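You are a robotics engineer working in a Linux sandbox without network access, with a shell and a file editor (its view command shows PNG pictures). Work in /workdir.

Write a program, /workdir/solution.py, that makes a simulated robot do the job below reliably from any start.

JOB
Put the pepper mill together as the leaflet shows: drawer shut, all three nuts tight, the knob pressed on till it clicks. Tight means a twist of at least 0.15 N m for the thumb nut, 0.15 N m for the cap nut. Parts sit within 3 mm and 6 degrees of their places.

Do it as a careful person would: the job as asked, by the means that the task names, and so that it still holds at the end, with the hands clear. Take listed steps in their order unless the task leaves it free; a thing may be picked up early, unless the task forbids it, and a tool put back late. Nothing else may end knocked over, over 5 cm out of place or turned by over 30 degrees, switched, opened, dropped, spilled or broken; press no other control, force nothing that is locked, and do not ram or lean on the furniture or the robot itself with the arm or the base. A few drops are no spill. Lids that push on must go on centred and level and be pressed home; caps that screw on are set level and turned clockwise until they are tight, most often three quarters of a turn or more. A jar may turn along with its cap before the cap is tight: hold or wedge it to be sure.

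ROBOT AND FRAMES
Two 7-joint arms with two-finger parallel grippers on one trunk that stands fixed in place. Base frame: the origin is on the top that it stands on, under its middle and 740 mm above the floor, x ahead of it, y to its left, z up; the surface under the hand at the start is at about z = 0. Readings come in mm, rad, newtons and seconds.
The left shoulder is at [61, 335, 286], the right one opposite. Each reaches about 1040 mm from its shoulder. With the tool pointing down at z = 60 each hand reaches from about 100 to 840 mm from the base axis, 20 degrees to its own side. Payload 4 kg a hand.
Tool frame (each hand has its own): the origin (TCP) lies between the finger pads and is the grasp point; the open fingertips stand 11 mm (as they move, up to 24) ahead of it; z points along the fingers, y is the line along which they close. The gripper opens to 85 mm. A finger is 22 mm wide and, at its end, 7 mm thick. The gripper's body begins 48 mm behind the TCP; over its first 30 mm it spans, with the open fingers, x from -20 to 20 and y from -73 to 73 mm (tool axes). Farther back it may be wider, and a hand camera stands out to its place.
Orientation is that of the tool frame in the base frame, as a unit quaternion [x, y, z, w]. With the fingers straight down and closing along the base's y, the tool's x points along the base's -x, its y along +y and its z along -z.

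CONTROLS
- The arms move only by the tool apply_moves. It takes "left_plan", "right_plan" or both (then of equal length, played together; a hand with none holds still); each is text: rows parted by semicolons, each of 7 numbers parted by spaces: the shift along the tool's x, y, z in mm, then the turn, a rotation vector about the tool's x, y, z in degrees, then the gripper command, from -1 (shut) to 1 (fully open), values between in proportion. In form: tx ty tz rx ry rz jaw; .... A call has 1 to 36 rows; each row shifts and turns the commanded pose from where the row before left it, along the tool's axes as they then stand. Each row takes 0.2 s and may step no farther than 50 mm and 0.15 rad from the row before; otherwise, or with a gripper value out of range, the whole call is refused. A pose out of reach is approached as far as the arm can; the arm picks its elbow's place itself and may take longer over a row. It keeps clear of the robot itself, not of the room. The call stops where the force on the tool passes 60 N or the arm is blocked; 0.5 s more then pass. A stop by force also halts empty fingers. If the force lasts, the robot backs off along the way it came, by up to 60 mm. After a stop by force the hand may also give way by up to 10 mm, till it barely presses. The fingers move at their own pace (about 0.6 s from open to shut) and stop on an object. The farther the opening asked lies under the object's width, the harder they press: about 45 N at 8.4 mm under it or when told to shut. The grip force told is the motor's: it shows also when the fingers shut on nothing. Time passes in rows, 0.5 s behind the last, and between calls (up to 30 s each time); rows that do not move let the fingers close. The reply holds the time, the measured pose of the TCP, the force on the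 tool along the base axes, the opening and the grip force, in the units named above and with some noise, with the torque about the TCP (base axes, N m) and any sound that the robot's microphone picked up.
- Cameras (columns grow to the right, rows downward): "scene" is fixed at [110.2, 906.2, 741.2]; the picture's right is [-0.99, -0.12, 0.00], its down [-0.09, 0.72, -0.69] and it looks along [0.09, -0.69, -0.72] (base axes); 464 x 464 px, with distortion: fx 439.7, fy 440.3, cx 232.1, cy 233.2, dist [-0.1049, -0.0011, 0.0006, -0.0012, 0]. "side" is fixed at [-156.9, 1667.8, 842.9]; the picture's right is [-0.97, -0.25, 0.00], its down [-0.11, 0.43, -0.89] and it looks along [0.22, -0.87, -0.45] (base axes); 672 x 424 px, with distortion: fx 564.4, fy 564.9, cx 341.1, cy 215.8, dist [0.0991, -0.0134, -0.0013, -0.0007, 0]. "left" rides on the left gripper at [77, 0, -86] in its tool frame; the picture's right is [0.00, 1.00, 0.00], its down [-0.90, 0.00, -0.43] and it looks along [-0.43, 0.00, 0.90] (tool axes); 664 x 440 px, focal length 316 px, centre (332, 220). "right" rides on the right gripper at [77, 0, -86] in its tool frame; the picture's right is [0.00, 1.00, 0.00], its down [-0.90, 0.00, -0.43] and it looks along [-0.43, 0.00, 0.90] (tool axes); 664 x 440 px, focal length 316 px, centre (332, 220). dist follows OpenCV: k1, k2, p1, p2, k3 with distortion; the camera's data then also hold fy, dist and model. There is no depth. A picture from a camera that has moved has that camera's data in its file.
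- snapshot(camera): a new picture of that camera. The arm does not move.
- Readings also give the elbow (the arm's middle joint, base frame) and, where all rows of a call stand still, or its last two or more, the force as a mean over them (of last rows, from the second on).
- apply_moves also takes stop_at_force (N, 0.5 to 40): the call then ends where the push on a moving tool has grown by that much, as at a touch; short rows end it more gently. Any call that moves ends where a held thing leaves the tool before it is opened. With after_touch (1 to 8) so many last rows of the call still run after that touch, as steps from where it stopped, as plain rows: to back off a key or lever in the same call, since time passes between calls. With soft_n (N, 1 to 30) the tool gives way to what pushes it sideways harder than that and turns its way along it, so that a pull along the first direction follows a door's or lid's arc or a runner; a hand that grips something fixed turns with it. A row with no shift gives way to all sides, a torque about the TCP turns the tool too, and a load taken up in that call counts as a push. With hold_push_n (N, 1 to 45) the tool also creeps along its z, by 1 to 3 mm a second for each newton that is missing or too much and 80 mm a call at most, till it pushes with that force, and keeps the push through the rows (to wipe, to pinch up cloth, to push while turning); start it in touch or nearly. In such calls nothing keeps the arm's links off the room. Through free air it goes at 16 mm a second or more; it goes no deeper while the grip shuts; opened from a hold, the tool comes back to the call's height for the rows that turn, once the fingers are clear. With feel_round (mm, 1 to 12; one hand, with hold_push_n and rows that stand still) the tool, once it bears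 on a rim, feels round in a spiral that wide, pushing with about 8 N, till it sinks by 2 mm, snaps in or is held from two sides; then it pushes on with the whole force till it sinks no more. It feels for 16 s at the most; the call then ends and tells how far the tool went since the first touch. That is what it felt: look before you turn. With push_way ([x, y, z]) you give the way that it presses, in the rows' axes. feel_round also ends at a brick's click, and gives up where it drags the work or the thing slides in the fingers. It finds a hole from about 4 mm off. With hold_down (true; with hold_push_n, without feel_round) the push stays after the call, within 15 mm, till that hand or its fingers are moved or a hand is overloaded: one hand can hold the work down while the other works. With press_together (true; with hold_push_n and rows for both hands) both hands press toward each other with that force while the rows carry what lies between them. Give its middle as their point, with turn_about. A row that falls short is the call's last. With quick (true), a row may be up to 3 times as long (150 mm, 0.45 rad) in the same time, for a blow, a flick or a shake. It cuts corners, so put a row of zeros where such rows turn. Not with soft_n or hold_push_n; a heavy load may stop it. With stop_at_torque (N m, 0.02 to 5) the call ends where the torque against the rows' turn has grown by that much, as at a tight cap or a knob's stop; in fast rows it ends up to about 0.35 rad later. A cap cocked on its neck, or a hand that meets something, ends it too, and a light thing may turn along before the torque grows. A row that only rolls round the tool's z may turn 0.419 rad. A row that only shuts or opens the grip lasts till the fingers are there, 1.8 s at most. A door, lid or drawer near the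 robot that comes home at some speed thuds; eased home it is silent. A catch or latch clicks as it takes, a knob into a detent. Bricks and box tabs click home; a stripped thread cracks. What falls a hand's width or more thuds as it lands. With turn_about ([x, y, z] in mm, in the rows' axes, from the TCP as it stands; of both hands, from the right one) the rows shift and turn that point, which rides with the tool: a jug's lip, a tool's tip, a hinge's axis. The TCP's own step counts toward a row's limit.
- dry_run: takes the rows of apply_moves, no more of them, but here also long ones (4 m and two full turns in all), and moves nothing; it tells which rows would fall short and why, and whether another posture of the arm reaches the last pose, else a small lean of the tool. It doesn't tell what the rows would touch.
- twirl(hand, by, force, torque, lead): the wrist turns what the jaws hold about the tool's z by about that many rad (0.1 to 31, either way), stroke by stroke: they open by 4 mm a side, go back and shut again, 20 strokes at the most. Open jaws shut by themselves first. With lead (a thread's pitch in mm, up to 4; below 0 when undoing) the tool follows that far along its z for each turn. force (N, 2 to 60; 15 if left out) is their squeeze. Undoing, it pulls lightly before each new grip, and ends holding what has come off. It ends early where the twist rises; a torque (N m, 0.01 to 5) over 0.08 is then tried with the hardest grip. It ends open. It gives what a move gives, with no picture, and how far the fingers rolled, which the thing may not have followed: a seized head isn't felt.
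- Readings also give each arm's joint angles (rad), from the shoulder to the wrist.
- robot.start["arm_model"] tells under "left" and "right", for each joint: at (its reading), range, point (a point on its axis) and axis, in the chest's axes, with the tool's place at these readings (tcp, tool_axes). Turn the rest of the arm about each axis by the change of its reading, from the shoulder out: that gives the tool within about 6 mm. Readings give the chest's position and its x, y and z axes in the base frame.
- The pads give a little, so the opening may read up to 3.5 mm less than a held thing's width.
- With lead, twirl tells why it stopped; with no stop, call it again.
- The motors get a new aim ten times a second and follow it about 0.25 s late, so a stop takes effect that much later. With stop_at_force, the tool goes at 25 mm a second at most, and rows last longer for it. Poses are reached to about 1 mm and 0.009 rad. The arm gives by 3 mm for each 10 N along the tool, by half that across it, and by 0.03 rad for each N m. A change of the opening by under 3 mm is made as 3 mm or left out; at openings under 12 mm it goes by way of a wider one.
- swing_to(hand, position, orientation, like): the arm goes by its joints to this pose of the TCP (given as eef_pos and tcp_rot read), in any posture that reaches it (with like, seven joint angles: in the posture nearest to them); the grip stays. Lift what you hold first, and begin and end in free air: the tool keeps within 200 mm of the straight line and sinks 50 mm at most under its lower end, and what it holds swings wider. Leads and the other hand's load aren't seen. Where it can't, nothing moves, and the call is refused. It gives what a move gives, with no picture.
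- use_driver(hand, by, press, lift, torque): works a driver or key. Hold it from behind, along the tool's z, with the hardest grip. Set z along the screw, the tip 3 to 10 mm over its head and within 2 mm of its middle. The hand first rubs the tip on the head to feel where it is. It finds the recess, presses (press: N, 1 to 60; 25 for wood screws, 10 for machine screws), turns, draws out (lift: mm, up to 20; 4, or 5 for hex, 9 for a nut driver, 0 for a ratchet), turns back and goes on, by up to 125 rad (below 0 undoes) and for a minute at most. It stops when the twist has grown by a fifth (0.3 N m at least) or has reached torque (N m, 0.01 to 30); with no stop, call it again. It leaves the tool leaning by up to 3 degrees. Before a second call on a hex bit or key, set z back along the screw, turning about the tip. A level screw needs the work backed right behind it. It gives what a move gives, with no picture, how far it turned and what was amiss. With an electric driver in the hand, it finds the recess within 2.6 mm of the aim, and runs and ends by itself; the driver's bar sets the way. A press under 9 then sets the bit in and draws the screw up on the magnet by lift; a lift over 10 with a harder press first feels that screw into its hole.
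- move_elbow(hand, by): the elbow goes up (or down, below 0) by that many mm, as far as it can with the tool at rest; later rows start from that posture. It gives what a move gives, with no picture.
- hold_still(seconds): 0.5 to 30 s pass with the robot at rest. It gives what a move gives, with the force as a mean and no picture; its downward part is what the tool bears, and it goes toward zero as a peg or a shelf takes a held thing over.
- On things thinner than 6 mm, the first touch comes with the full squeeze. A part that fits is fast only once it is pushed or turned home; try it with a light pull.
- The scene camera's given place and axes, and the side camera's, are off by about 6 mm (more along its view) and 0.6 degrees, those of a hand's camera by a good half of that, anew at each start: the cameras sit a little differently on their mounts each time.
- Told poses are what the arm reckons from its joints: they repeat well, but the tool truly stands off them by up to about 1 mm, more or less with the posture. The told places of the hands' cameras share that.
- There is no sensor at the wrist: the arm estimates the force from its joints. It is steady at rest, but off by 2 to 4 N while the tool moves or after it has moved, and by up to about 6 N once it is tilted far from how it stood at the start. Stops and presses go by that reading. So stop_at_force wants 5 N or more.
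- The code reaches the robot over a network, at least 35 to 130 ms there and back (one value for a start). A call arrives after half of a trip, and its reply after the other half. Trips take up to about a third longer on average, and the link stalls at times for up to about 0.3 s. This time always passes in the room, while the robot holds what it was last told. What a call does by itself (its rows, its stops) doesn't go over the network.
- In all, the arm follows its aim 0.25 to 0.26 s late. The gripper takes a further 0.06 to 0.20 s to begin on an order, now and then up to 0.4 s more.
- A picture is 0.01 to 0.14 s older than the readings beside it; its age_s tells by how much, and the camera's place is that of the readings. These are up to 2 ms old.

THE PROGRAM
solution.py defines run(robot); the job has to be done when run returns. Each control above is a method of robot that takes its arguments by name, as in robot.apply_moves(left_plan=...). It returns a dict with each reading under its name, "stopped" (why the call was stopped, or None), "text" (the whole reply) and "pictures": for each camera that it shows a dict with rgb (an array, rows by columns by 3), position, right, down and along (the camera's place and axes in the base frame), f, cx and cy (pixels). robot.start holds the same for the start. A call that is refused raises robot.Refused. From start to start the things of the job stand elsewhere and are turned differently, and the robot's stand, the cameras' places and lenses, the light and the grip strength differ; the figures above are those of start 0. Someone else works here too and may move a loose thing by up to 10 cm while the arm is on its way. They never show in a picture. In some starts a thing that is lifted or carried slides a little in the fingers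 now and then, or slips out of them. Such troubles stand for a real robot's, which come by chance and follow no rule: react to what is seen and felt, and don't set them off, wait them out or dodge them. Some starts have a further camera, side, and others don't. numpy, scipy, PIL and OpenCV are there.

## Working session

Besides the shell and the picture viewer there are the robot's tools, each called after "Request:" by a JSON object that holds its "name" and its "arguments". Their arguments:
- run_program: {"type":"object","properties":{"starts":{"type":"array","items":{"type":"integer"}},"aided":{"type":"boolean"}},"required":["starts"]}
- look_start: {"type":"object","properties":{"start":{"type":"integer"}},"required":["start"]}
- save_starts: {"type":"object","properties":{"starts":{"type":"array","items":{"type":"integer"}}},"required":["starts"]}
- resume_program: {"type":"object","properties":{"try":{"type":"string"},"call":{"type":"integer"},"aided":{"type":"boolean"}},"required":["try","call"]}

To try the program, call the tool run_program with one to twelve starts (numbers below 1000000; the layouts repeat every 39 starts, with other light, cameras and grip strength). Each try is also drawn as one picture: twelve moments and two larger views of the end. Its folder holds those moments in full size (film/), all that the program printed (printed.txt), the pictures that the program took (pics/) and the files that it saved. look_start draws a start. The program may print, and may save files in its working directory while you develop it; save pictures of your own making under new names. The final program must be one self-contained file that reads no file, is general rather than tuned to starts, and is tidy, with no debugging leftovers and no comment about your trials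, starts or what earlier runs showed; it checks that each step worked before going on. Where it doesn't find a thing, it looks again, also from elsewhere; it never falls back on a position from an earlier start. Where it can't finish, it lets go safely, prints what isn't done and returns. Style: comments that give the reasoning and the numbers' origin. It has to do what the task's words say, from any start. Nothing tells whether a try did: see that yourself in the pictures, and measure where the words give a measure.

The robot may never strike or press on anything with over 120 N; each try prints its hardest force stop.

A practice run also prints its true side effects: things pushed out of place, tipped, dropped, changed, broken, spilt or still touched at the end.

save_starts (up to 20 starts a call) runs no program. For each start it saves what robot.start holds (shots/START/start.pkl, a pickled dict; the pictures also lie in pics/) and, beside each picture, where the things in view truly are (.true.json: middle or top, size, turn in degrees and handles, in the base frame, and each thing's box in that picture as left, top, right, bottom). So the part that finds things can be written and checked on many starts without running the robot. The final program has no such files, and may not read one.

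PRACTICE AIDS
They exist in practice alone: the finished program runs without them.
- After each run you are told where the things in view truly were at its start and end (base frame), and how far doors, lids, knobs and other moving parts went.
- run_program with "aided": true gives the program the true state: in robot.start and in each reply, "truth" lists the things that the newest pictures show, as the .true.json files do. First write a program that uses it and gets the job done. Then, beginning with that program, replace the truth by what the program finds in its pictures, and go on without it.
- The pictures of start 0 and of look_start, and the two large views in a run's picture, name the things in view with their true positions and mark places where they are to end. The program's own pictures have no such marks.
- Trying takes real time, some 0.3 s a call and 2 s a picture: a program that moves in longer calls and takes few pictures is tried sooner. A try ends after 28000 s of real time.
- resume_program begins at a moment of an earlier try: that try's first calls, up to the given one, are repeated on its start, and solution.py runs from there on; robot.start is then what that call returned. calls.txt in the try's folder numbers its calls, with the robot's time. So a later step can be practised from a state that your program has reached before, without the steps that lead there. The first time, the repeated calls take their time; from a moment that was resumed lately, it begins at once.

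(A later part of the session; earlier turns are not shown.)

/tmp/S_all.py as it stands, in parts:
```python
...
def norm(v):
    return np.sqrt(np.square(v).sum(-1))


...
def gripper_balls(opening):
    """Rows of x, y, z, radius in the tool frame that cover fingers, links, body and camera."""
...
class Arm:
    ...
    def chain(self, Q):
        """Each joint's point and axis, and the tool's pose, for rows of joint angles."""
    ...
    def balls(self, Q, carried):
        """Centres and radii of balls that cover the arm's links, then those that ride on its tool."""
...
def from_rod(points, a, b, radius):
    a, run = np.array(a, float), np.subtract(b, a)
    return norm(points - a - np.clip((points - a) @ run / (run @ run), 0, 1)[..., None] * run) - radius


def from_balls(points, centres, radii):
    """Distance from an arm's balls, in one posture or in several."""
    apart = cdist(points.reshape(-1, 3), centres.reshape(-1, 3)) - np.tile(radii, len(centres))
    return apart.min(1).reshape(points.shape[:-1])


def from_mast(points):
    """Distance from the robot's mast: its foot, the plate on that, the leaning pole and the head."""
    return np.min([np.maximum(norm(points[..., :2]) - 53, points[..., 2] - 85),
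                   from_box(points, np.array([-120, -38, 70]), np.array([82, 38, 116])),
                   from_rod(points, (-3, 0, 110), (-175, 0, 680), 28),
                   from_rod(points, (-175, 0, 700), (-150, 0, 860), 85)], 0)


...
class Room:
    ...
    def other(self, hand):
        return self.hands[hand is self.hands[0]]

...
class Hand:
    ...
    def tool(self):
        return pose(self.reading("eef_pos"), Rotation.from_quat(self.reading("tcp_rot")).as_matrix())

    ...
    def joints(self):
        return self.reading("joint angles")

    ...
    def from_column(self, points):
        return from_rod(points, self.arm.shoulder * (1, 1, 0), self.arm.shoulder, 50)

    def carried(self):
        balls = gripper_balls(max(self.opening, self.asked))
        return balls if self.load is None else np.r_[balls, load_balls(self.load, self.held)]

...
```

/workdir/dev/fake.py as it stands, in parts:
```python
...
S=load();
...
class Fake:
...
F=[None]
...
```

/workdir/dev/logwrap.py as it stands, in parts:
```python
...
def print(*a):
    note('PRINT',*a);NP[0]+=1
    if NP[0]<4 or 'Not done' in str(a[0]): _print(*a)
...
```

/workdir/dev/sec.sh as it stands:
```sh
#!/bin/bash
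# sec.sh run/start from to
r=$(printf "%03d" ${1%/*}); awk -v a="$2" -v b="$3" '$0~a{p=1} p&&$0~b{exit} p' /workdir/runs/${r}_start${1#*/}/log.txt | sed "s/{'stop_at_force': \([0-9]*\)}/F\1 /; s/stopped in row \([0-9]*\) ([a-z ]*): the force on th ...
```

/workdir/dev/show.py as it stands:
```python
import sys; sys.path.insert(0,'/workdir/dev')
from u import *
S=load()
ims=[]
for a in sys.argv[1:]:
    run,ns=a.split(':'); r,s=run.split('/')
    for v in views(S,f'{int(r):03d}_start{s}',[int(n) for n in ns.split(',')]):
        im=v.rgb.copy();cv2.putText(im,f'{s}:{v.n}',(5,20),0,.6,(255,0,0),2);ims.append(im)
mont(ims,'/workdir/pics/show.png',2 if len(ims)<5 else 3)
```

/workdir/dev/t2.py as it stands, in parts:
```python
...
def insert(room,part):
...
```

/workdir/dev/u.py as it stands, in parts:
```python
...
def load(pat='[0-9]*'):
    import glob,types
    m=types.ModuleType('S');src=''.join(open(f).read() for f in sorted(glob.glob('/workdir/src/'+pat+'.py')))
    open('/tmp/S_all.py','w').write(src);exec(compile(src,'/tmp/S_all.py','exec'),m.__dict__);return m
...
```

```bash
cd /workdir; cat dev/fake.py dev/fakeall.sh; tail -5 runs/009_start4/log.txt | cut -c1-150; grep -B1 REFUSED runs/009_start19/log.txt | grep swing | grep -v "#" | cut -c1-120; grep -B3 "^242 " runs/009_start27/log.txt >/dev/null; grep "swing r" runs/009_start27/log.txt | awk '$1<242' | tail -1;  grep "swing l" runs/009_start4/log.txt | tail -2; grep "swing r" runs/009_start19/log.txt | awk '$1<505' | tail -1
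```

```text
# kinematic stand-in for the robot with a toy world, to catch plain errors before a real try
import sys,os,pickle,time,traceback,numpy as np
sys.path.insert(0,'/workdir/dev')
from u import *
S=load();
NM={'case':'mill case','drawer':'mill drawer','shaft':'burr shaft','bridge':'bridge bar','spacer':'spacer sleeve','knob':'wooden knob'}
class Fake:
    class Refused(Exception): pass
    def __init__(s,k,events=()):
        s.start=start(k);s.st=dict(s.start);s.st['stopped']=None;s.tr=truth(k);s.log=[];s.n=0;s.events=list(events);s.rng=np.random.default_rng(k)
        s.arm={h:S.Arm(s.start['arm_model'][h],np.array(s.start['chest position'])) for h in S.HANDS}
        s.room=S.Room(s);s.W={};s.hold={h:None for h in S.HANDS};s.snaps=0;s.worst=(99,)
        for p in s.room.parts.values():
            t=[t for t in s.tr if t['name']==NM.get(p.name,p.name.rstrip(' 12'))][p.name.endswith('2')]
            s.W[p]=S.standing(*t['centre'][:2],t['yaw'])@S.shift(*-p.shape.middle[:2])
        t=[t for t in s.tr if t['name']=='leaflet'][0];s.leaflet=S.standing(*t['centre'][:2],t['yaw']+90)@S.shift(-96.5)
        s.Tt={h:S.pose(s.st[h+'_eef_pos'],S.Rotation.from_quat(s.st[h+'_tcp_rot']).as_matrix()) for h in S.HANDS}
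    def set(s,h,T,dt,q=None):
        s.st=dict(s.st);s.Tt[h]=T;s.st[h+'_eef_pos']=T[:3,3].round(1).tolist();s.st[h+'_tcp_rot']=S.Rotation.from_matrix(T[:3,:3]).as_quat()
        if q is None:
            q=np.array(s.st[h+'_joint angles'],float)
            for i in range(3):
                P,A,N=(c[0] for c in s.arm[h].chain(q[None]));J=np.c_[np.cross(A,N[:3,3]-P),300*A].T
                q=q+np.linalg.pinv(J)@np.r_[T[:3,3]-N[:3,3],300*S.Rotation.from_matrix(T[:3,:3]@N[:3,:3].T).as_rotvec()]
        s.st[h+'_joint angles']=q;s.st['time_s']+=dt;s.st['text']='';s.st['stopped']=None
        c,r=s.arm[h].balls(np.array(q)[None],S.gripper_balls(s.st[h+'_width']));g=(S.from_leaflet(c,s.leaflet)-r).min()
        if g<s.worst[0]: s.worst=(round(g),s.n)
        if s.hold[h]: s.W[s.hold[h][0]]=T@s.hold[h][1]
        return s.st
    def swing_to(s,hand,position,orientation,like):
        s.n+=1
        s.set(hand,S.pose(position,S.Rotation.from_quat(orientation).as_matrix()),.8+2.9*np.abs(np.array(like)-s.st[hand+'_joint angles']).max(),like)
        for e in s.events[:]:
            if e(s,hand): s.events.remove(e)
        return s.st
    def apply_moves(s,**k):
        s.n+=1;h='left' if 'left_plan' in k else 'right';T=s.Tt[h];rows=[np.array(r.split(),float) for r in k[h+'_plan'].split(';')];s.st['time_s']+=.65
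        for r in rows:
            assert S.norm(r[:3])<=50 and S.norm(r[3:6])<=8.6
            T=T@S.nudge(np.r_[r[:3],np.radians(r[3:6])]);s.set(h,T,.2)
            if s.hold[h] and 'stop_at_force' in k and r[2]>.5:
                p=s.hold[h][0];rel=S.inv(s.W[s.room.case])@s.W[p];z=p.goal[2,3]+6*('nut' in p.name) if S.norm(rel[:2,3])<72 and p.name!='case' else S.on_table(p,s.W[p])[2,3]
                if s.W[p][2,3]<=z: T=S.shift(z=z-s.W[p][2,3])@T;s.set(h,T,0);s.st['stopped']='force';break
        w=(r[6]+1)*42.5
        if s.hold[h] and w>s.st[h+'_width']+1:
            p=s.hold[h][0];s.hold[h]=None
            if S.carry(s.W[p],p.shape.hull)[:,2].min()<4 and 10<S.lean(s.W[p])<80 and not any(abs(r.tipped-S.lean(s.W[p]))<3 for r in p.rests): s.W[p]=S.standing(*s.W[p][:2,3],S.yaw_of(s.W[p]))
        if s.hold[h]: return s.st
        if w<s.st[h+'_width']-1 and (w<1 or abs(w-18)<.1):
            c=S.carry(T,(0,0,17));best=min(((S.norm(S.carry(s.W[p],o.point)-c)+(0 if o.across is None else 20-20*abs(T[:3,1]@s.W[p][:3,:3]@o.across)),o.width,p) for p in s.W for o in p.holds),key=lambda x:x[0])
            sh=s.room.parts['shaft']
            if S.norm(S.carry(s.W[sh],(0,0,80))-c)<3 and s.room.parts['crank'].seat is None:
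                a=np.radians(S.yaw_of(T)-S.yaw_of(s.W[sh]));best=(0,7*(abs(np.cos(a))+abs(np.sin(a))),sh)
            if best[0]<14: w=best[1];s.hold[h]=(best[2],S.inv(T)@s.W[best[2]]);s.log.append(best[2].name[:4]+h[0].upper()+(str(round(180-S.lean(T))) if S.lean(T)<175 else ''))
        s.st['time_s']+=.4*(abs(w-s.st[h+'_width'])>1);s.st[h+'_width']=w;return s.st
    def twirl(s,hand,by,**k):
        s.n+=1;p=min((p for p in s.W if 'nut' in p.name),key=lambda p:S.norm(s.W[p][:3,3]-s.Tt[hand][:3,3]))
        left=s.W[p][2,3]-p.goal[2,3];d=min(by/6.283,2.2,left);s.W[p]=S.shift(z=-d)@s.W[p];s.set(hand,S.shift(z=-d)@s.Tt[hand],27*d+5)
        s.st['stopped']='the twist at the wrist rose to the torque asked for' if d==left else None;s.st['fingers rolled']=d*6.283;s.st[hand+'_width']=33;return s.st
    def hold_still(s,seconds): return s.st
    def snapshot(s,camera):
        s.snaps+=1;return dict(pictures={camera:dict(rgb=np.zeros((44,66,3),np.uint8))})
F=[None]
def fit(shape,T,views,freedom,reaches=None,others=(),only=None,axes=None):
    f=F[0];p=min((p for p in f.W if p.shape is shape),key=lambda p:S.norm(f.W[p][:3,3]-T[:3,3]));W=f.W[p]
    if p.symmetry==0: W=W@S.turn(S.Z,S.yaw_of(S.inv(W)@T))
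    if p.symmetry==180 and abs(S.yaw_of(S.inv(W)@T))>90: W=W@S.turn(S.Z,180)
    return (W,.9) if S.norm(W[:3,3]-T[:3,3])<12 and abs(S.yaw_of(S.inv(W)@T))<12 else (T,.1)
def spot(room,view,parts):
    f=F[0]
    for p in parts:
        c=S.carry(f.W[p],p.shape.middle)[None];e=view.camera[:3,3]
        if view.shows(view.pixels(c))[0] and S.norm(c-e)[0]<620 and room.from_furniture(np.linspace(c[0],e,20)[1:]).min()>0 and (not p.found or S.norm(p.pose[:3,3]-f.W[p][:3,3])>5): p.pose,p.found=f.W[p],True
S.fit=fit;S.spot=spot;S.find_leaflet=lambda room,views:F[0].leaflet;S.fit_mount=lambda sh,T,v,r:(F[0].W[F[0].room.case],[1]*4)
def go(k,events=()):
    F[0]=f=Fake(k,events);t0=time.process_time();S.print=lambda *a:f.log.append('['+' '.join(map(str,a))+']')
    R=S.Room;S.Room=lambda r:f.room
    try: S.run(f)
    except Exception: traceback.print_exc()
    S.Room=R;C=f.W[f.room.case]
    err=max(S.norm((S.inv(C@p.goal)@f.W[p])[:3,3]) for p in f.W)
    print(k,'err %.1f'%err,'t%d'%f.st['time_s'],'calls',f.n,'snaps',f.snaps,'cpu %d'%(time.process_time()-t0),'wall',f.worst,' '.join(f.log)[:700],flush=True);return f
if __name__=='__main__':
    for k in sys.argv[1:]: go(int(k))
export OMP_NUM_THREADS=1 OPENBLAS_NUM_THREADS=1
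F=${1:-dev/fake.py}
python $F $(seq 0 19) > /tmp/fa.txt 2>&1 & python $F $(seq 20 38) > /tmp/fb.txt 2>&1; wait
cat /tmp/fa.txt /tmp/fb.txt | python -c "
import sys,re
for l in sys.stdin:
    l=re.sub(r'(\[[^\]]*\] )\1+',r'\1x ',l.rstrip());l=re.sub(r'(shaf. ){2,}','sq ',l);l=re.sub(r'calls \d+ ','',l);print(l[:260])"
   # PRINT stack: swing_to was refused: it found no way there; nothing moved
   # PRINT Not done: spacer, crank, cap nut, knob
560 1288s swing r [321.3, -264.4, 328.1] yaw38.5 tilt0.2 F[-3.1, -2.4, 3.5] Tz0.08 w32.3 q3=-0.00 q7=0.43 
561 1292s swing r [229.0, -499.9, 419.9] yaw-45.3 tilt0.4 F[0.1, -2.8, 1.5] Tz0.08 w32.3 q3=0.03 q7=0.00 
   # real 2079.76 cpu 30.16
504 1058s swing l [103.1, 84.2, 419.8] yaw-79.6 tilt0.1 F[2.0, 0.7, 1.3] Tz-0.08 w85.2 q3=-0.04 q7=0.01 
227 342s swing r [267.9, -210.2, 420.2] yaw29.8 tilt0.1 F[0.6, 0.0, 0.8] Tz-0.02 w60.5 q3=0.00 q7=0.00 
404 592s swing l [402.4, -165.6, 195.5] yaw16.2 tilt0.0 F[0.1, -0.9, 0.9] Tz0.01 w21.4 q3=0.00 q7=-1.25 
416 606s swing l [268.1, 210.0, 419.6] yaw-15.6 tilt0.1 F[2.2, -2.5, -0.1] Tz-0.03 w31.7 q3=0.05 q7=-0.26 
479 1015s swing r [229.5, -160.9, 420.1] yaw44.6 tilt0.1 F[0.7, 0.1, 1.7] Tz-0.09 w85.2 q3=-0.02 q7=0.00 
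```

```bash
cd /workdir; cat > dev/replay.py <<'E'
# put the fake into the state of a logged snapshot
import sys; sys.path.insert(0,'/workdir/dev')
from fake import *
def restore(run,n):
    k=int(run.split('start')[1])%39;F[0]=f=Fake(k);P=pickle.load(open(f'/workdir/runs/{run}/v/{n:04d}.pkl','rb'))
    f.st=dict(P['state']);f.st['stopped']=None;room=f.room;room.readings=f.st;room.leaflet=P['leaflet']
    for h in room.hands: h.aim=f.Tt[h.name]=h.tool;h.asked=h.opening
    for nm,(T,found,seat) in P['parts'].items():
        p=room.parts[nm];p.pose,p.found,p.seat=T,found,seat
        if T is not None: f.W[p]=T
    return f,room
def gaps(room,h,a,b):
    Q=np.linspace(a,b,30);c,r=h.arm.balls(Q,S.gripper_balls(h.opening));o=room.other(h)
    G=[S.from_mast(c)-r,S.from_balls(c,*o.arm.balls(o.joints[None],o.carried()))-r,o.from_column(c)-r,(h.from_column(c)-r)[:,9:]]
    P=h.arm.chain(Q)[2][:,:3,3];dev=S.from_rod(P,P[0],P[-1],0).max()
    return [(round(g.min()),)+tuple(int(x) for x in np.unravel_index(g.argmin(),g.shape)) for g in G],round(dev),round(min(P[0,2],P[-1,2])-P[:,2].min())
if __name__=='__main__':
  for run,n,step,a in (('009_start4',557,S.stack,'spacer'),('009_start27',237,S.stack,'ring burr')):
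    f,room=restore(run,n);sw=f.swing_to
    def swing(hand,position,orientation,like):
        h=room.hands[hand=='right'];print(hand,np.round(position),gaps(room,h,h.joints,np.array(like)));return sw(hand,position,orientation,like)
    f.swing_to=swing
    try: step(room,a)
    except S.Trouble as e: print(e)
    print()
E
python dev/replay.py; cat > /tmp/acc.py <<'E'
import sys; sys.path.insert(0,'/workdir/dev')
from replay import *
import glob
R=[]
for d in sorted(glob.glob('/workdir/runs/009*')):
    run=d.split('/')[-1];fs=sorted(glob.glob(d+'/v/*.pkl'));f,room=restore(run,int(fs[5][-8:-4]))
    for x in fs:
        P=pickle.load(open(x,'rb'));room.readings=P['state'];h=room.hands[P['hand']=='right'];g=gaps(room,h,h.joints,h.joints+1e-4)[0];R.append((run,P['n'],g,h.tool[:3,3]))
for k in range(4):
    seen=[]
    for r in sorted(R,key=lambda r:r[2][k][0]):
        if all(S.norm(r[3]-s)>10 for s in seen): seen.append(r[3]);print(k,r[0],r[1],r[2][k],r[3])
        if len(seen)>3: break
E
python /tmp/acc.py
```

```text
left [268. 210. 420.] ([(241, 29, 0), (256, 29, 45), (496, 9, 26), (201, 0, 19)], 0, 0)
right [137. -71. 240.] ([(102, 29, 45), (174, 22, 43), (258, 29, 45), (166, 29, 30)], 26, 0)
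right [210. 172. 127.] ([(97, 14, 32), (-27, 29, 11), (68, 29, 45), (166, 0, 30)], 24, 0)
right [137. -71. 240.] ([(89, 16, 32), (-7, 0, 11), (68, 0, 45), (168, 29, 30)], 30, 0)
right [ 347. -213.  194.] ([(104, 0, 45), (176, 5, 43), (257, 0, 45), (168, 0, 30)], 30, 0)

right [ 268. -210.  420.] ([(241, 29, 0), (60, 29, 0), (493, 0, 38), (208, 29, 5)], 0, 0)
left [ -33. -107.  134.] ([(35, 29, 42), (60, 0, 11), (56, 0, 45), (331, 29, 0)], 2, 0)
left [246. 100. 220.] ([(21, 12, 15), (83, 15, 11), (75, 4, 45), (207, 29, 31)], 54, 0)
left [246. 100. 174.] ([(148, 29, 26), (188, 0, 43), (353, 14, 26), (203, 29, 33)], 1, 0)

0 009_start8 57 (21, 29, 40) [100.1 -99.9  70.8]
0 009_start0 147 (27, 29, 26) [162.9 -27.6  74.3]
0 009_start19 197 (31, 29, 38) [157.9   3.3  76.3]
0 009_start12 395 (34, 29, 26) [  62.8 -112.1   78.7]
1 009_start27 644 (-4, 0, 11) [ 186.8 -121.8  132.4]
1 009_start27 647 (18, 0, 11) [ 186.6 -123.8   72.9]
1 009_start12 392 (19, 0, 11) [  54.3 -125.6  135.4]
1 009_start4 375 (32, 29, 11) [  64.7 -109.9  126. ]
2 009_start12 195 (17, 29, 45) [ 207.3 -290.3   48.6]
2 009_start27 304 (25, 0, 45) [  2.1 167.2 136. ]
2 009_start27 307 (25, 0, 45) [  2.4 167.5  76.6]
2 009_start4 434 (26, 0, 43) [ 69.9 176.5 128.3]
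3 009_start0 288 (54, 29, 19) [188.7 370.2  55.9]
3 009_start0 285 (90, 29, 19) [217.  394.1 102.1]
3 009_start31 129 (108, 29, 36) [ 305.7 -239.5   81.1]
3 009_start31 185 (117, 29, 30) [ 225.7 -477.8   71.8]
```

```bash
cd /workdir; dev/sec.sh 9/19 "===== fit_crank" "REFUSED" | grep -v swing | head -48 | cut -c1-160; echo; dev/sec.sh 9/31 "===== stack bridge" "not where" | grep -v swing | grep -E "#|F6" | head -24 | cut -c1-160
```

```text
   # ===== fit_crank
383 884s apply l [389.8 244.7 193.4] yaw-14.6 tilt0.2 F[0.0 1.1 2.3] Tz-0.05 w19.6 
384 884s apply l [389.8 244.8 193.4] yaw-14.6 tilt0.2 F[0.1 1.1 2.2] Tz-0.05 w19.6 
385 snap left
   # case [0.89 0.67] moved [0.21 0.0 -0.02] [0.8 0.2 -1.0] [0.16 0.09]
386 887s apply l F10 [389.5 244.6 154.1] yaw-14.6 tilt0.3 F[0.3 1.1 0.8] Tz-0.06 w19.6 
387 888s apply l [389.4 244.6 154.0] yaw-14.6 tilt0.3 F[0.2 1.0 1.2] Tz-0.06 w6.8 
388 889s apply l [389.5 244.7 154.0] yaw-22.3 tilt0.1 F[1.0 0.2 0.9] Tz-0.06 w6.8 
389 890s apply l [389.5 244.7 153.9] yaw-22.3 tilt0.1 F[1.1 0.2 0.9] Tz-0.06 w20.0 
390 891s apply r [229.5 -160.5 419.9] yaw-10.6 tilt0.2 F[0.8 -0.3 2.0] Tz0.04 w37.6 
391 892s apply l [389.6 244.9 194.7] yaw-22.3 tilt0.3 F[2.7 0.9 -0.9] Tz-0.03 w20.0 
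394 899s apply r [-31.6 173.6 125.7] yaw28.8 tilt0.3 F[0.5 -1.6 1.9] Tz0.01 w37.6 
395 snap right
   # loose crank [0.84] [0.0 0.4 -0.0] 0
396 901s apply r [-31.5 172.8 65.5] yaw28.8 tilt0.2 F[0.9 -0.7 2.0] Tz0.01 w37.6 
397 902s apply r [-31.4 172.9 66.1] yaw28.8 tilt0.3 F[0.8 -0.5 2.1] Tz0.02 w37.6 
398 snap right
   # loose crank [0.88] [0.2 0.2 -0.0] 0
399 903s apply r [-30.8 173.4 60.3] yaw28.2 tilt0.2 F[0.8 -1.3 3.2] Tz0.11 w37.6 
400 905s apply r F10 [-31.2 173.0 25.4] yaw28.2 tilt0.2 F[0.6 -0.9 2.9] Tz-0.18 w37.6 
401 906s apply r [-31.1 172.9 25.3] yaw28.2 tilt0.2 F[0.7 -0.9 3.1] Tz-0.17 w22.0 
402 907s apply r [-31.1 173.0 65.7] yaw28.2 tilt0.1 F[0.2 -0.6 0.4] Tz-0.08 w22.0 
405 914s apply r [389.8 244.2 192.6] yaw67.7 tilt0.3 F[1.0 -0.7 -0.2] Tz-0.06 w22.0 
406 snap right
   # load crank True 0.85 0.81 [0.09 -0.16 0.2] [0.07 0.55 -0.19] before [0.1 0.2 0.2] 1 after [-0.2 0.3 -0.4]
   # case [0.89 0.83] moved [-0.36 -1.55 -0.4] [-0.6 -0.5 -1.0] [-0.26 -0.13]
407 915s apply r [388.2 243.9 180.7] yaw67.7 tilt0.3 F[0.2 -0.5 2.5] Tz0.05 w22.0 
408 916s apply r [388.3 243.9 180.7] yaw67.7 tilt0.3 F[0.3 -0.4 2.1] Tz0.04 w22.0 
409 snap right
   # load crank True 0.85 0.8 [-0.06 -0.04 0.1] [0.03 0.04 0.05] before [-0.8 0.9 0.0] 0 after [-0.9 0.8 -0.1]
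   # case [0.88 0.0] moved [-0.23 0.44 -0.01] [-0.4 -0.0 -1.0] [-0.26 -0.13]
410 917s apply r [388.5 244.2 177.7] yaw67.7 tilt0.2 F[1.3 -0.7 2.0] Tz0.17 w22.0 
411 922s apply r F6 [389.1 244.4 153.3] yaw67.7 tilt0.6 F[0.9 -0.3 3.3] Tz0.05 w22.0 !! STOP 24
412 923s apply r [389.1 244.4 153.2] yaw67.7 tilt0.6 F[0.8 -0.5 2.7] Tz0.02 w31.6 
413 924s apply r [390.3 244.0 192.7] yaw67.7 tilt0.5 F[0.0 0.0 1.7] Tz-0.14 w31.6 
414 925s apply r [389.9 244.3 192.0] yaw67.7 tilt0.6 F[0.3 -0.2 2.2] Tz-0.10 w31.6 
415 snap right
   # case [0.91 1.0] moved [-0.0 0.37 0.05] [-0.1 0.2 -1.0] [-0.23 -0.05]
   # fitted crank [0.49] [-0.41 0.39 5.86 -2.86 0.18 0.16] true off [0.2 -1.3 -4.0] 11
   # PRINT fit_crank: the crank does not sit as it should
418 933s apply l [369.4 443.0 299.5] yaw19.8 tilt0.2 F[1.4 2.4 1.8] Tz-0.18 w85.2 
419 933s apply l [369.4 443.0 299.5] yaw19.8 tilt0.2 F[1.4 2.4 1.7] Tz-0.18 w85.2 
420 snap left
422 937s apply l [370.5 217.1 299.7] yaw-20.0 tilt0.1 F[0.4 1.9 0.7] Tz-0.14 w85.2 
423 snap left
425 940s apply l [312.6 117.6 299.9] yaw-40.0 tilt0.3 F[2.1 0.8 0.6] Tz0.01 w85.2 
426 snap left
430 949s apply r [143.0 142.6 330.0] yaw80.2 tilt15.1 F[-0.6 -1.4 2.9] Tz0.15 w85.2 

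   # ===== stack bridge
   # loose bridge [0.59] [-8.4 -10.9 -0.0] 0
   # loose bridge [0.61] [-7.5 -10.4 0.0] 0
   # load bridge True 0.48 0.54 [0.92 -0.04 0.09] [-0.03 -0.17 -0.05] before [-12.6 0.4 0.2] 0 after [-11.7 0.3 0.1]
   # case [0.74 0.0] moved [0.22 0.38 -0.04] [0.3 0.5 -1.0] [0.41 -0.37]
   # load bridge True 0.46 0.52 [1.18 -0.01 0.16] [-0.02 0.1 0.04] before [-11.6 1.1 0.4] 0 after [-10.4 1.1 0.3]
   # case [0.74 0.0] moved [0.1 -0.16 0.05] [0.3 0.4 -1.0] [0.41 -0.37]
298 474s apply l F6 [217.2 63.5 172.7] yaw-4.1 tilt0.1 F[-0.3 -0.1 1.3] Tz-0.04 w22.1 !! STOP 7
300 476s apply l F6 [217.4 63.6 172.8] yaw-4.1 tilt0.1 F[0.4 -1.3 1.1] Tz0.02 w22.1 !! STOP 7
302 479s apply l F6 [217.1 64.2 172.9] yaw-4.1 tilt0.1 F[0.7 -1.8 -0.9] Tz0.02 w22.1 !! STOP 7
304 482s apply l F6 [216.7 64.3 172.7] yaw-4.1 tilt0.1 F[-0.3 -1.3 -1.3] Tz0.08 w22.1 !! STOP 7
306 485s apply l F6 [216.2 62.9 172.5] yaw-4.1 tilt0.1 F[-0.1 -0.8 -0.5] Tz0.05 w22.1 !! STOP 7
308 488s apply l F6 [217.3 63.0 172.9] yaw-4.1 tilt0.1 F[-0.9 0.4 -1.1] Tz-0.03 w22.1 !! STOP 7
310 490s apply l F6 [218.2 63.6 172.7] yaw-4.1 tilt0.1 F[-1.7 0.2 0.7] Tz0.17 w22.1 !! STOP 7
312 493s apply l F6 [217.7 64.5 173.0] yaw-4.1 tilt0.1 F[-0.7 0.2 0.5] Tz0.19 w22.1 !! STOP 7
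314 496s apply l F6 [217.2 64.9 172.9] yaw-4.1 tilt0.1 F[-1.0 -0.7 0.1] Tz0.09 w22.1 !! STOP 7
316 499s apply l F6 [216.2 64.6 172.8] yaw-4.1 tilt0.1 F[-1.2 -0.7 0.7] Tz0.07 w22.1 !! STOP 7
318 502s apply l F6 [215.4 63.5 172.8] yaw-4.1 tilt0.1 F[-0.4 0.4 -1.1] Tz0.03 w22.1 !! STOP 7
320 504s apply l F6 [216.2 62.7 173.0] yaw-4.1 tilt0.1 F[0.8 -0.4 -0.1] Tz0.15 w22.1 !! STOP 7
322 507s apply l F6 [217.1 62.3 172.8] yaw-4.1 tilt0.1 F[-0.1 -0.5 -0.3] Tz0.05 w22.1 !! STOP 7
324 510s apply l F6 [218.6 62.6 172.8] yaw-4.1 tilt0.1 F[-0.8 -1.8 -0.2] Tz0.04 w22.1 !! STOP 7
326 513s apply l F6 [218.9 63.3 172.9] yaw-4.1 tilt0.1 F[-0.6 -1.0 0.9] Tz0.19 w22.1 !! STOP 7
328 516s apply l F6 [218.4 64.6 172.7] yaw-4.1 tilt0.1 F[-0.3 -0.9 1.3] Tz0.14 w22.1 !! STOP 7
330 518s apply l F6 [216.7 65.5 172.7] yaw-4.1 tilt0.1 F[0.1 -0.9 0.5] Tz0.05 w22.1 !! STOP 7
```

```bash
cd /workdir; grep "fitted crank" runs/00*/log.txt | cut -c1-150; for s in 27 0; do echo "## $s"; W=300 dev/sec.sh 9/$s "===== fit_cap" "not found" | grep -E "twirl|fitted|PRINT|SPOT|load|F6|hold_push|OVER|=====|!!|loose" | sed "s/{'by': \([0-9.]*\) .*lead': 1.0}/by\1/; s/fingers rolled/rolled/" | cut -c1-215; done; python dev/show.py 9/19:409,415,423,426
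```

```text
runs/009_start0/log.txt:   # fitted crank [0.91] [0.2, -0.44, -0.44, 0.29, 3.99, 0.03] true off [-1.1, 1.3, -1.0] 4
runs/009_start19/log.txt:   # fitted crank [0.49] [-0.41, 0.39, 5.86, -2.86, 0.18, 0.16] true off [0.2, -1.3, -4.0] 11
runs/009_start27/log.txt:   # fitted crank [0.78] [-1.16, 0.61, 1.17, -3.46, 4.49, -0.15] true off [-0.6, -1.3, -1.0] 10
## 27
   # ===== fit_cap
   # loose cap nut [0.68] [0.5 0.4 -0.5] 0
   # loose cap nut [0.66] [0.7 0.8 -0.5] 0
   # load cap nut False 0.83 0.97 [-0.58 0.08 2.02] [0.24 0.25 0.0] before [-0.2 -0.4 -0.4] 0 after [0.3 -0.8 -2.4]
   # OVERRULE load
   # load cap nut False 0.77 0.98 [0.06 0.13 2.2] [3.86 3.85 0.13] before [-0.2 -0.0 -0.6] 0 after [0.5 -0.5 -2.8]
   # OVERRULE load
569 1345s apply r F6 [245.0 103.1 171.4] yaw135.8 tilt0.1 F[-0.1 -0.7 1.8] Tz0.10 w22.0 !! STOP 11
   # fitted cap nut [0.81] [-0.07 0.18 -0.73 0.87 0.09 0.06] true off [-0.1 -0.1 -0.3] 0
   # fitted cap nut [0.8] [-0.02 0.09 -0.7 -0.0 0.0 0.0] true off [0.1 0.3 -0.3] 0
592 1455s twirl r by31.0[245.9 101.2 169.6] yaw-128.0 tilt0.8 F[1.2 0.5 1.2] Tz0.12 w32.9 !! rolled: 17.279 | strokes: 6
   # fitted cap nut [0.86] [-0.03 0.0 -1.04 0.0 -0.0 0.0] true off [1.1 -0.9 -1.6] 0
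601 1538s twirl r by31.0[245.8 101.6 168.1] yaw-128.2 tilt1.0 F[1.6 -1.2 1.5] Tz0.01 w33.5 !! rolled: 17.279 | strokes: 6
   # fitted cap nut [0.8] [0.1 0.13 -5.76 -0.0 0.0 -0.0] true off [-0.8 -0.0 -3.6] 2
610 1578s twirl r by31.0[245.1 102.4 163.0] yaw-113.6 tilt0.4 F[-0.1 -0.3 0.5] Tz-0.05 w32.9 !! rolled: 3.997 | strokes: 3 | stopped: it turns too hard or the strokes slip at about 0.31 N m
   # fitted cap nut [0.89] [-0.01 -0.09 0.47 0.0 0.0 0.0] true off [0.3 -0.2 2.2] 1
   # ===== fit_knob
   # loose knob [0.95] [-0.3 -1.4 -0.0] 0
   # loose knob [0.91] [-0.3 -1.2 -0.0] 0
   # load knob False 0.6 0.86 [-0.8 0.09 -0.49] [1.35 -5.17 -0.07] before [0.2 -0.9 -0.9] 1 after [0.5 -1.4 -0.5]
   # OVERRULE load
   # load knob False 0.55 0.93 [-3.05 0.22 -0.15] [2.8 -10.4 -0.27] before [0.8 -0.5 -0.6] 1 after [0.4 -0.4 -0.7]
   # OVERRULE load
660 1678s apply l F6 [197.1 151.1 169.4] yaw-45.8 tilt0.3 F[1.5 0.4 2.8] Tz0.13 w25.7 !! STOP 20
661 1682s apply l {'hold_push_n': 30}[197.9 149.7 149.8] yaw-45.8 tilt0.4 F[0.6 0.4 23.5] Tz-0.03 w25.1 !! heard: snap
   # fitted knob [0.82] [1.06 -0.14 -1.45 -1.48 0.8 0.02] true off [-0.5 0.5 -0.1] 2
   # ===== shut_drawer
   # fitted drawer [0.54] [-0.0 0.15 -0.0 0.0 -0.0 -0.0] true off [-0.2 0.1 2.2] 0
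## 0
   # ===== fit_cap
   # loose cap nut [0.95] [0.1 -0.9 -0.5] 0
   # loose cap nut [0.86] [0.3 -1.1 -0.5] 0
   # load cap nut True 0.86 0.98 [-0.08 0.36 0.12] [0.0 -0.01 -0.0] before [0.4 -0.0 -0.4] 1 after [0.6 -0.3 -0.5]
   # load cap nut True 0.84 0.92 [-0.03 0.05 0.09] [-0.0 0.01 -0.0] before [0.5 -0.0 -0.0] 1 after [0.5 -0.1 -0.1]
485 1246s apply l F6 [405.2 259.7 171.1] yaw44.3 tilt0.3 F[-0.1 0.6 1.2] Tz-0.02 w21.6 !! STOP 11
   # fitted cap nut [0.97] [0.24 0.45 -1.54 0.31 -0.67 0.0] true off [-0.4 0.5 0.1] 0
   # fitted cap nut [0.93] [0.07 0.13 -1.15 -0.0 0.0 0.0] true off [-0.5 0.4 0.1] 0
507 1349s twirl l by31.0[404.8 258.3 167.0] yaw113.6 tilt0.5 F[-1.2 -0.3 -0.1] Tz0.03 w32.8 !! rolled: 17.977 | strokes: 6
   # fitted cap nut [0.83] [0.13 0.04 -1.92 -0.0 0.0 -0.0] true off [-0.6 -0.4 -0.7] 0
517 1436s twirl l by31.0[405.0 260.4 165.1] yaw113.9 tilt0.6 F[-1.3 1.1 0.1] Tz-0.04 w32.5 !! rolled: 17.977 | strokes: 6
   # fitted cap nut [0.63] [0.2 -0.52 -0.58 0.0 0.0 0.0] true off [-2.8 -0.7 -1.8] 1
527 1486s twirl l by31.0[404.7 257.7 167.6] yaw-130.6 tilt0.3 F[-1.1 0.5 0.8] Tz-0.04 w32.5 !! rolled: 2.723 | strokes: 4 | stopped: it turns too hard or the strokes slip at about 0.43 N m
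   # fitted cap nut [0.65] [0.19 -0.51 -1.0 0.0 0.0 0.0] true off [-1.7 -0.5 -1.2] 1
535 1545s twirl l by31.0[404.8 257.3 167.4] yaw-111.3 tilt0.4 F[0.5 0.1 -0.5] Tz-0.14 w32.5 !! rolled: 5.533 | strokes: 5 | stopped: it turns too hard or the strokes slip at about 0.37 N m
   # fitted cap nut [0.56] [0.26 -0.62 -0.09 0.0 0.0 -0.0] true off [-1.9 -0.1 -0.2] 1
543 1632s twirl l by31.0[405.5 257.5 168.3] yaw115.1 tilt0.3 F[-0.2 0.3 0.6] Tz-0.14 w33.5 !! rolled: 17.977 | strokes: 6
   # fitted cap nut [0.68] [0.23 -0.42 0.25 0.0 0.0 0.0] true off [-1.9 -0.1 -0.2] 1
552 1693s twirl l by31.0[405.6 256.1 167.7] yaw-86.0 tilt0.3 F[-0.5 0.4 -0.3] Tz-0.18 w32.5 !! rolled: 5.411 | strokes: 5 | stopped: it turns too hard or the strokes slip at about 0.45 N m
   # fitted cap nut [0.55] [0.25 -0.66 -0.64 0.0 0.0 -0.0] true off [-2.4 0.3 -0.4] 1
560 1747s twirl l by31.0[405.6 257.2 167.3] yaw-99.7 tilt0.5 F[0.9 0.2 -1.2] Tz-0.06 w32.8 !! rolled: 5.411 | strokes: 5 | stopped: it turns too hard or the strokes slip at about 0.45 N m
   # fitted cap nut [0.58] [0.21 -0.48 0.49 0.0 0.0 0.0] true off [-2.3 0.1 0.2] 1
568 1801s twirl l by31.0[406.0 256.6 166.8] yaw-86.5 tilt0.3 F[-1.8 0.1 -0.4] Tz-0.21 w32.5 !! rolled: 5.411 | strokes: 5 | stopped: it turns too hard or the strokes slip at about 0.45 N m
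   # PRINT fit_cap: the cap nut does not go down
   # fitted cap nut [0.6] [0.24 -0.73 -0.39 0.0 0.0 0.0] true off [-1.9 0.6 -0.2] 1
591 1899s twirl l by31.0[406.4 256.8 166.1] yaw-131.1 tilt0.7 F[-0.6 0.5 -1.3] Tz-0.05 w32.5 !! rolled: 5.969 | strokes: 5 | stopped: it turns too hard or the strokes slip at about 0.45 N m
   # fitted cap nut [0.65] [0.28 -0.6 0.44 0.0 0.0 0.0] true off [-1.7 -0.1 0.1] 1
599 1958s twirl l by31.0[406.9 256.8 166.6] yaw-130.8 tilt0.6 F[-1.1 -0.3 -0.5] Tz-0.21 w32.5 !! rolled: 5.969 | strokes: 5 | stopped: it turns too hard or the strokes slip at about 0.45 N m
   # fitted cap nut [0.63] [0.24 -0.57 -0.19 0.0 0.0 0.0] true off [-1.8 -0.4 -0.3] 1
607 2017s twirl l by31.0[406.5 256.2 166.8] yaw-130.8 tilt0.5 F[-1.8 -0.6 -0.9] Tz-0.26 w32.5 !! rolled: 5.969 | strokes: 5 | stopped: it turns too hard or the strokes slip at about 0.45 N m
   # fitted cap nut [0.61] [0.22 -0.59 -0.04 0.0 0.0 -0.0] true off [-1.9 0.0 -0.1] 1
615 2076s twirl l by31.0[406.7 256.1 166.7] yaw-129.3 tilt0.5 F[0.6 0.3 1.7] Tz-0.14 w32.5 !! rolled: 5.969 | strokes: 5 | stopped: it turns too hard or the strokes slip at about 0.46 N m
   # fitted cap nut [0.65] [0.18 -0.43 0.07 0.0 0.0 0.0] true off [-1.9 0.1 -0.1] 1
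623 2134s twirl l by31.0[406.4 255.8 167.2] yaw-130.6 tilt0.1 F[-1.3 0.2 0.4] Tz-0.16 w32.5 !! rolled: 5.969 | strokes: 5 | stopped: it turns too hard or the strokes slip at about 0.45 N m
   # fitted cap nut [0.63] [0.21 -0.59 -0.19 0.0 0.0 0.0] true off [-1.9 -0.6 -0.1] 1
631 2192s twirl l by31.0[406.3 255.4 166.9] yaw-130.6 tilt0.3 F[-0.1 -0.1 -1.0] Tz-0.23 w32.5 !! rolled: 5.969 | strokes: 5 | stopped: it turns too hard or the strokes slip at about 0.45 N m
   # fitted cap nut [0.59] [0.21 -0.57 -0.15 0.0 0.0 0.0] true off [-2.2 -0.2 0.1] 1
639 2251s twirl l by31.0[406.7 255.8 166.3] yaw-129.3 tilt0.4 F[-0.3 0.0 0.3] Tz-0.08 w32.5 !! rolled: 5.969 | strokes: 5 | stopped: it turns too hard or the strokes slip at about 0.45 N m
   # fitted cap nut [0.6] [0.28 -0.57 0.04 0.0 0.0 0.0] true off [-1.9 -0.2 0.2] 1
647 2310s twirl l by31.0[407.6 256.5 167.1] yaw-128.8 tilt0.3 F[-0.4 -0.2 0.0] Tz-0.22 w32.5 !! rolled: 5.829 | strokes: 5 | stopped: it turns too hard or the strokes slip at about 0.45 N m
   # PRINT fit_cap: the cap nut does not go down
   # fitted cap nut [0.64] [0.26 -0.57 0.3 0.0 0.0 0.0] true off [-2.1 -0.1 0.2] 1
670 2411s twirl l by31.0[406.6 254.4 167.5] yaw-148.6 tilt0.7 F[-1.5 1.2 0.8] Tz-0.12 w32.8 !! rolled: 6.423 | strokes: 5 | stopped: it turns too hard or the strokes slip at about 0.43 N m
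   # fitted cap nut [0.6] [0.18 -0.53 0.1 0.0 0.0 0.0] true off [-2.1 0.1 -0.1] 1
678 2472s twirl l by31.0[407.1 254.6 166.5] yaw-137.2 tilt0.7 F[-0.2 -0.2 0.2] Tz-0.09 w32.5 !! rolled: 5.969 | strokes: 5 | stopped: it turns too hard or the strokes slip at about 0.45 N m
   # fitted cap nut [0.59] [0.19 -0.66 -0.19 0.0 0.0 0.0] true off [-2.5 0.2 -0.2] 1
686 2532s twirl l by31.0[405.6 253.0 166.4] yaw-136.9 tilt0.5 F[-1.2 -1.1 -0.9] Tz-0.06 w32.5 !! rolled: 5.969 | strokes: 5 | stopped: it turns too hard or the strokes slip at about 0.45 N m
   # fitted cap nut [0.66] [0.23 -0.53 0.22 0.0 0.0 0.0] true off [-2.1 -0.4 -0.0] 1
694 2592s twirl l by31.0[407.8 255.0 166.4] yaw-137.2 tilt0.5 F[0.2 0.1 0.3] Tz-0.13 w32.5 !! rolled: 5.969 | strokes: 5 | stopped: it turns too hard or the strokes slip at about 0.45 N m
   # fitted cap nut [0.69] [0.26 -0.5 -0.05 0.0 0.0 0.0] true off [-2.2 -0.1 -0.3] 1
702 2652s twirl l by31.0[406.7 253.7 166.5] yaw-136.9 tilt0.8 F[-1.2 1.2 0.6] Tz-0.24 w32.5 !! rolled: 5.969 | strokes: 5 | stopped: it turns too hard or the strokes slip at about 0.45 N m
   # fitted cap nut [0.79] [0.27 -0.57 -0.2 0.0 0.0 0.0] true off [-2.3 -0.1 -0.2] 1
710 2714s twirl l by31.0[407.0 253.9 166.5] yaw163.3 tilt0.4 F[-1.5 0.3 -0.3] Tz-0.01 w32.8 !! rolled: 6.981 | strokes: 5 | stopped: it turns too hard or the strokes slip at about 0.44 N m
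   # fitted cap nut [0.72] [0.23 -0.4 -0.37 0.0 0.0 0.0] true off [-1.3 0.2 -0.0] 1
719 2778s twirl l by31.0[405.9 253.0 166.7] yaw-137.1 tilt0.6 F[0.5 -0.3 0.0] Tz-0.20 w32.5 !! rolled: 5.969 | strokes: 5 | stopped: it turns too hard or the strokes slip at about 0.45 N m
   # fitted cap nut [0.76] [0.28 -0.59 0.55 0.0 0.0 0.0] true off [-2.4 -0.8 0.4] 1
727 2838s twirl l by31.0[407.8 254.2 166.3] yaw-149.0 tilt0.2 F[-0.4 0.7 1.0] Tz0.13 w32.8 !! rolled: 6.423 | strokes: 5 | stopped: it turns too hard or the strokes slip at about 0.43 N m
   # PRINT fit_cap: the cap nut does not go down
   # fitted cap nut [0.66] [0.14 -0.5 -0.06 0.0 0.0 0.0] true off [-2.4 -0.5 -0.2] 1
750 2939s twirl l by31.0[407.7 254.0 166.5] yaw-144.4 tilt0.5 F[-1.6 2.0 0.0] Tz-0.05 w32.8 !! rolled: 6.423 | strokes: 5 | stopped: it turns too hard or the strokes slip at about 0.43 N m
   # fitted cap nut [0.61] [0.21 -0.63 0.35 0.0 0.0 0.0] true off [-2.6 -0.1 -0.1] 1
758 2998s twirl l by31.0[408.1 253.4 167.2] yaw-144.4 tilt0.5 F[0.4 0.7 -0.5] Tz-0.10 w32.8 !! rolled: 6.423 | strokes: 5 | stopped: it turns too hard or the strokes slip at about 0.43 N m
   # fitted cap nut [0.83] [0.28 -0.74 -1.02 0.0 0.0 0.0] true off [-1.3 -0.1 -0.5] 1
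   # ===== fit_knob
   # loose knob [0.95] [-0.4 -1.2 -0.0] 0
   # loose knob [0.95] [-0.4 -1.3 -0.0] 0
795 3066s swing l [379.5 93.3 182.3] yaw8.9 tilt0.3 F[0.6 1.5 1.7] Tz-0.16 w0.0 !! heard: thud | stopped (left hand): the held thing left the tool; the commanded pose is now the measured one
   # PRINT fit_knob: the knob has slipped out of the left hand
```

View /workdir/pics/show.png

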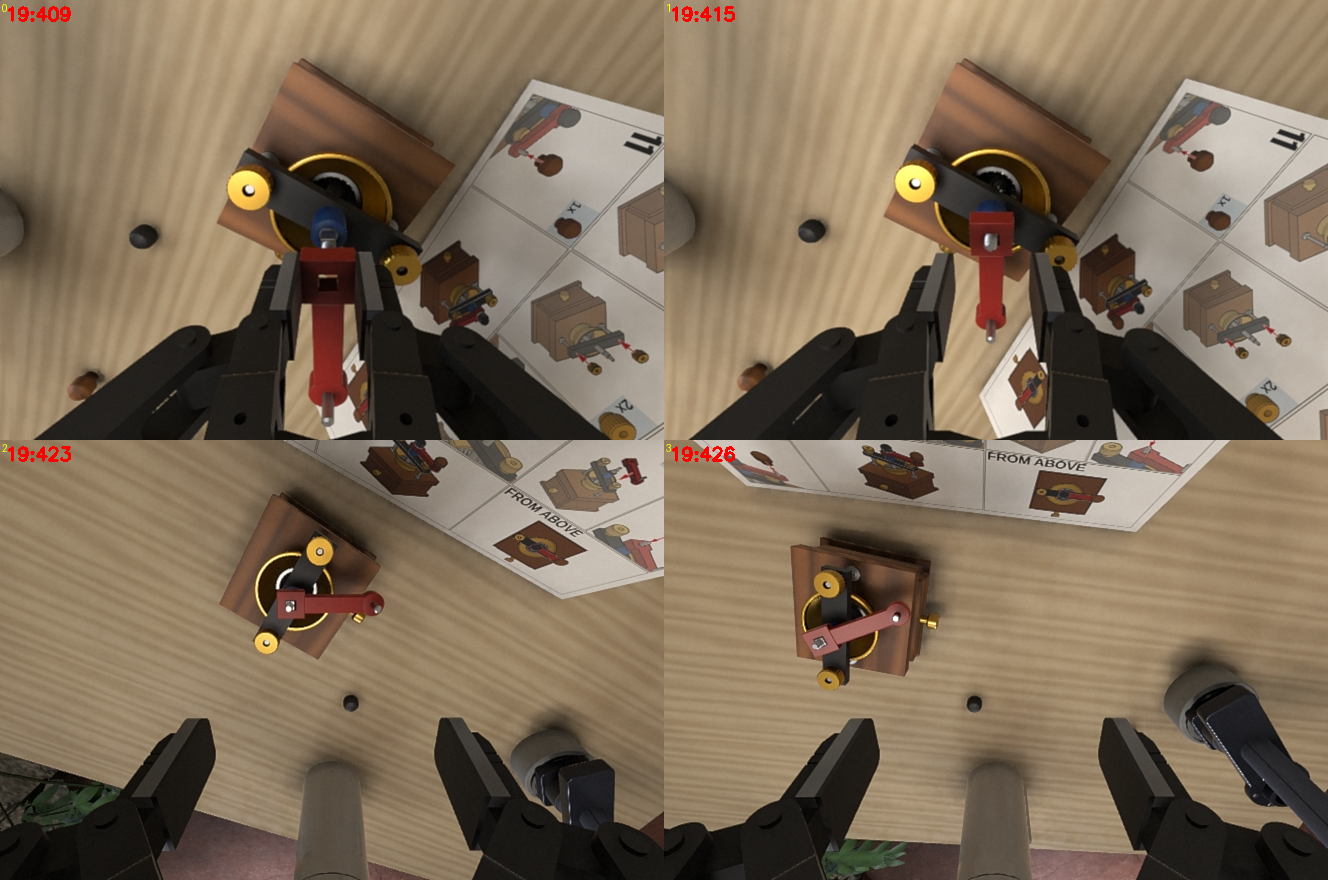

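```bash
cd /workdir; for f in runs/00[4-9]*/log.txt; do grep -H -B4 "held thing left" $f | grep -v "#" | sed 's/runs\///; s/\/log.txt//; s/, / /g; s/ q3=[-0-9.]* q7=[-0-9.]*//; s/stopped (.*left the tool.*/LEFT/; s/F\[[^]]*\] Tz[-0-9.]*//' | cut -c1-130; done; echo; for s in 4 19 27 1 0; do echo -n "$s: "; awk '/=====/{n=$3" "$4} /stop_at_force.: 6/{c[n]++} END{for(k in c) printf "%s=%d; ",k,c[k]; print ""}' runs/009_start$s/log.txt; done; grep -h -o "heard: [a-z, ]*" runs/00*/log.txt | sort | uniq -c; python - <<'E'
import pickle,glob
for s in (27,0,1,8):
    P=pickle.load(open(sorted(glob.glob(f'/workdir/runs/009_start{s}/v/*.pkl'))[-1],'rb'))
    print(s,[(t['name'],t['centre'],t['foot_top_z'],t['tilt']) for t in P['truth'] if s==27 or t['tilt']>3])
E
```

```text
009_start0-791 3058s apply l [264.7 -164.1 67.5] yaw-66.9 tilt0.2  w41.6 
009_start0-792 3061s apply l {'stop_at_force': 10}[264.5 -164.1 32.7] yaw-66.9 tilt0.2  w41.6 
009_start0-793 3062s apply l [264.5 -163.9 32.4] yaw-66.9 tilt0.2  w25.5 
009_start0-794 3063s apply l [264.1 -163.5 72.5] yaw-66.9 tilt0.2  w25.5 
009_start0:795 3066s swing l [379.5 93.3 182.3] yaw8.9 tilt0.3  w0.0 !! heard: thud | LEFT
009_start1-209 326s apply r [332.2 -152.7 118.6] yaw-3.0 tilt0.2  w58.0 
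009_start1-210 329s apply r {'stop_at_force': 10}[332.1 -152.9 83.9] yaw-3.0 tilt0.2  w58.0 
009_start1-211 330s apply r [332.5 -153.3 83.9] yaw-3.1 tilt0.1  w41.1 
009_start1:212 332s apply r [332.5 -152.8 124.2] yaw-3.1 tilt0.2  w7.3 !! stopped in row 2 (right hand): the held thing left the t
--
009_start1-428 716s apply r [137.1 128.8 63.1] yaw78.1 tilt0.1  w37.7 
009_start1-429 718s apply r {'stop_at_force': 10}[137.3 129.1 27.9] yaw78.1 tilt0.1  w37.7 
009_start1-430 719s apply r [137.4 129.2 27.9] yaw78.1 tilt0.1  w22.1 
009_start1-431 720s apply r [136.4 129.4 68.9] yaw78.1 tilt0.0  w22.1 
009_start1:432 723s swing r [342.8 -45.0 163.6] yaw21.9 tilt0.5  w0.0 !! heard: thud | LEFT
009_start8-207 316s apply l [195.6 -50.5 73.6] yaw-119.7 tilt0.3  w33.3 
009_start8-208 319s apply l {'stop_at_force': 10}[196.0 -50.5 37.8] yaw-119.7 tilt0.1  w33.3 
009_start8-209 320s apply l [195.9 -50.4 37.7] yaw-119.7 tilt0.1  w17.6 
009_start8-210 321s apply l [196.2 -50.0 78.8] yaw-119.7 tilt0.0  w17.6 
009_start8:211 323s swing l [152.3 71.7 237.2] yaw-137.1 tilt0.3  w0.0 !! heard: thud | LEFT

4: stack hopper=1; stack shaft=1; thumb_nuts =3; slide_drawer =4; stack bridge=5; stack ring=1; make_room =1; 
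19: stack spacer=2; fit_crank =1; stack hopper=1; stack shaft=1; thumb_nuts =2; stack bridge=2; stack ring=1; make_room =2; 
27: stack spacer=2; fit_crank =1; stack hopper=1; stack shaft=1; fit_cap =1; thumb_nuts =2; fit_knob =1; slide_drawer =4; stack bridge=2; stack ring=2; make_room =1; 
1: stack hopper=1; stack shaft=1; thumb_nuts =1; slide_drawer =4; stack bridge=2; stack ring=1; make_room =2; 
0: stack spacer=2; fit_crank =1; stack hopper=1; stack shaft=1; fit_cap =1; thumb_nuts =2; stack bridge=2; stack ring=1; make_room =2; 
      1 heard: snap
      3 heard: thud 
27 [('mill case', [246.0, 103.0, 61.0], [0.0, 121.0], 0), ('mill drawer', [261.0, 118.0, 30.0], [10.0, 50.0], 0), ('ring burr', [246.0, 102.0, 69.0], [58.0, 80.0], 0), ('burr shaft', [246.0, 103.0, 102.0], [56.0, 148.0], 2), ('hopper', [246.0, 102.0, 85.0], [70.0, 101.0], 1), ('bridge bar', [246.0, 103.0, 105.0], [100.0, 111.0], 1), ('spacer sleeve', [245.0, 103.0, 119.0], [110.0, 128.0], 1), ('crank', [221.0, 128.0, 139.0], [125.0, 153.0], 2), ('thumb nut', [213.0, 135.0, 118.0], [111.0, 125.0], 0), ('thumb nut', [279.0, 70.0, 117.0], [110.0, 124.0], 0), ('cap nut', [244.0, 104.0, 148.0], [138.0, 158.0], 2), ('wooden knob', [196.0, 152.0, 151.0], [135.0, 167.0], 2), ('leaflet', [514.0, 11.0, 133.0], [0.0, 265.0], 0)]
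0 [('wooden knob', [295.0, 39.0, 15.0], [-7.0, 37.0], 135)]
1 [('thumb nut', [334.0, -20.0, 11.0], [-4.0, 26.0], 90)]
8 []
```

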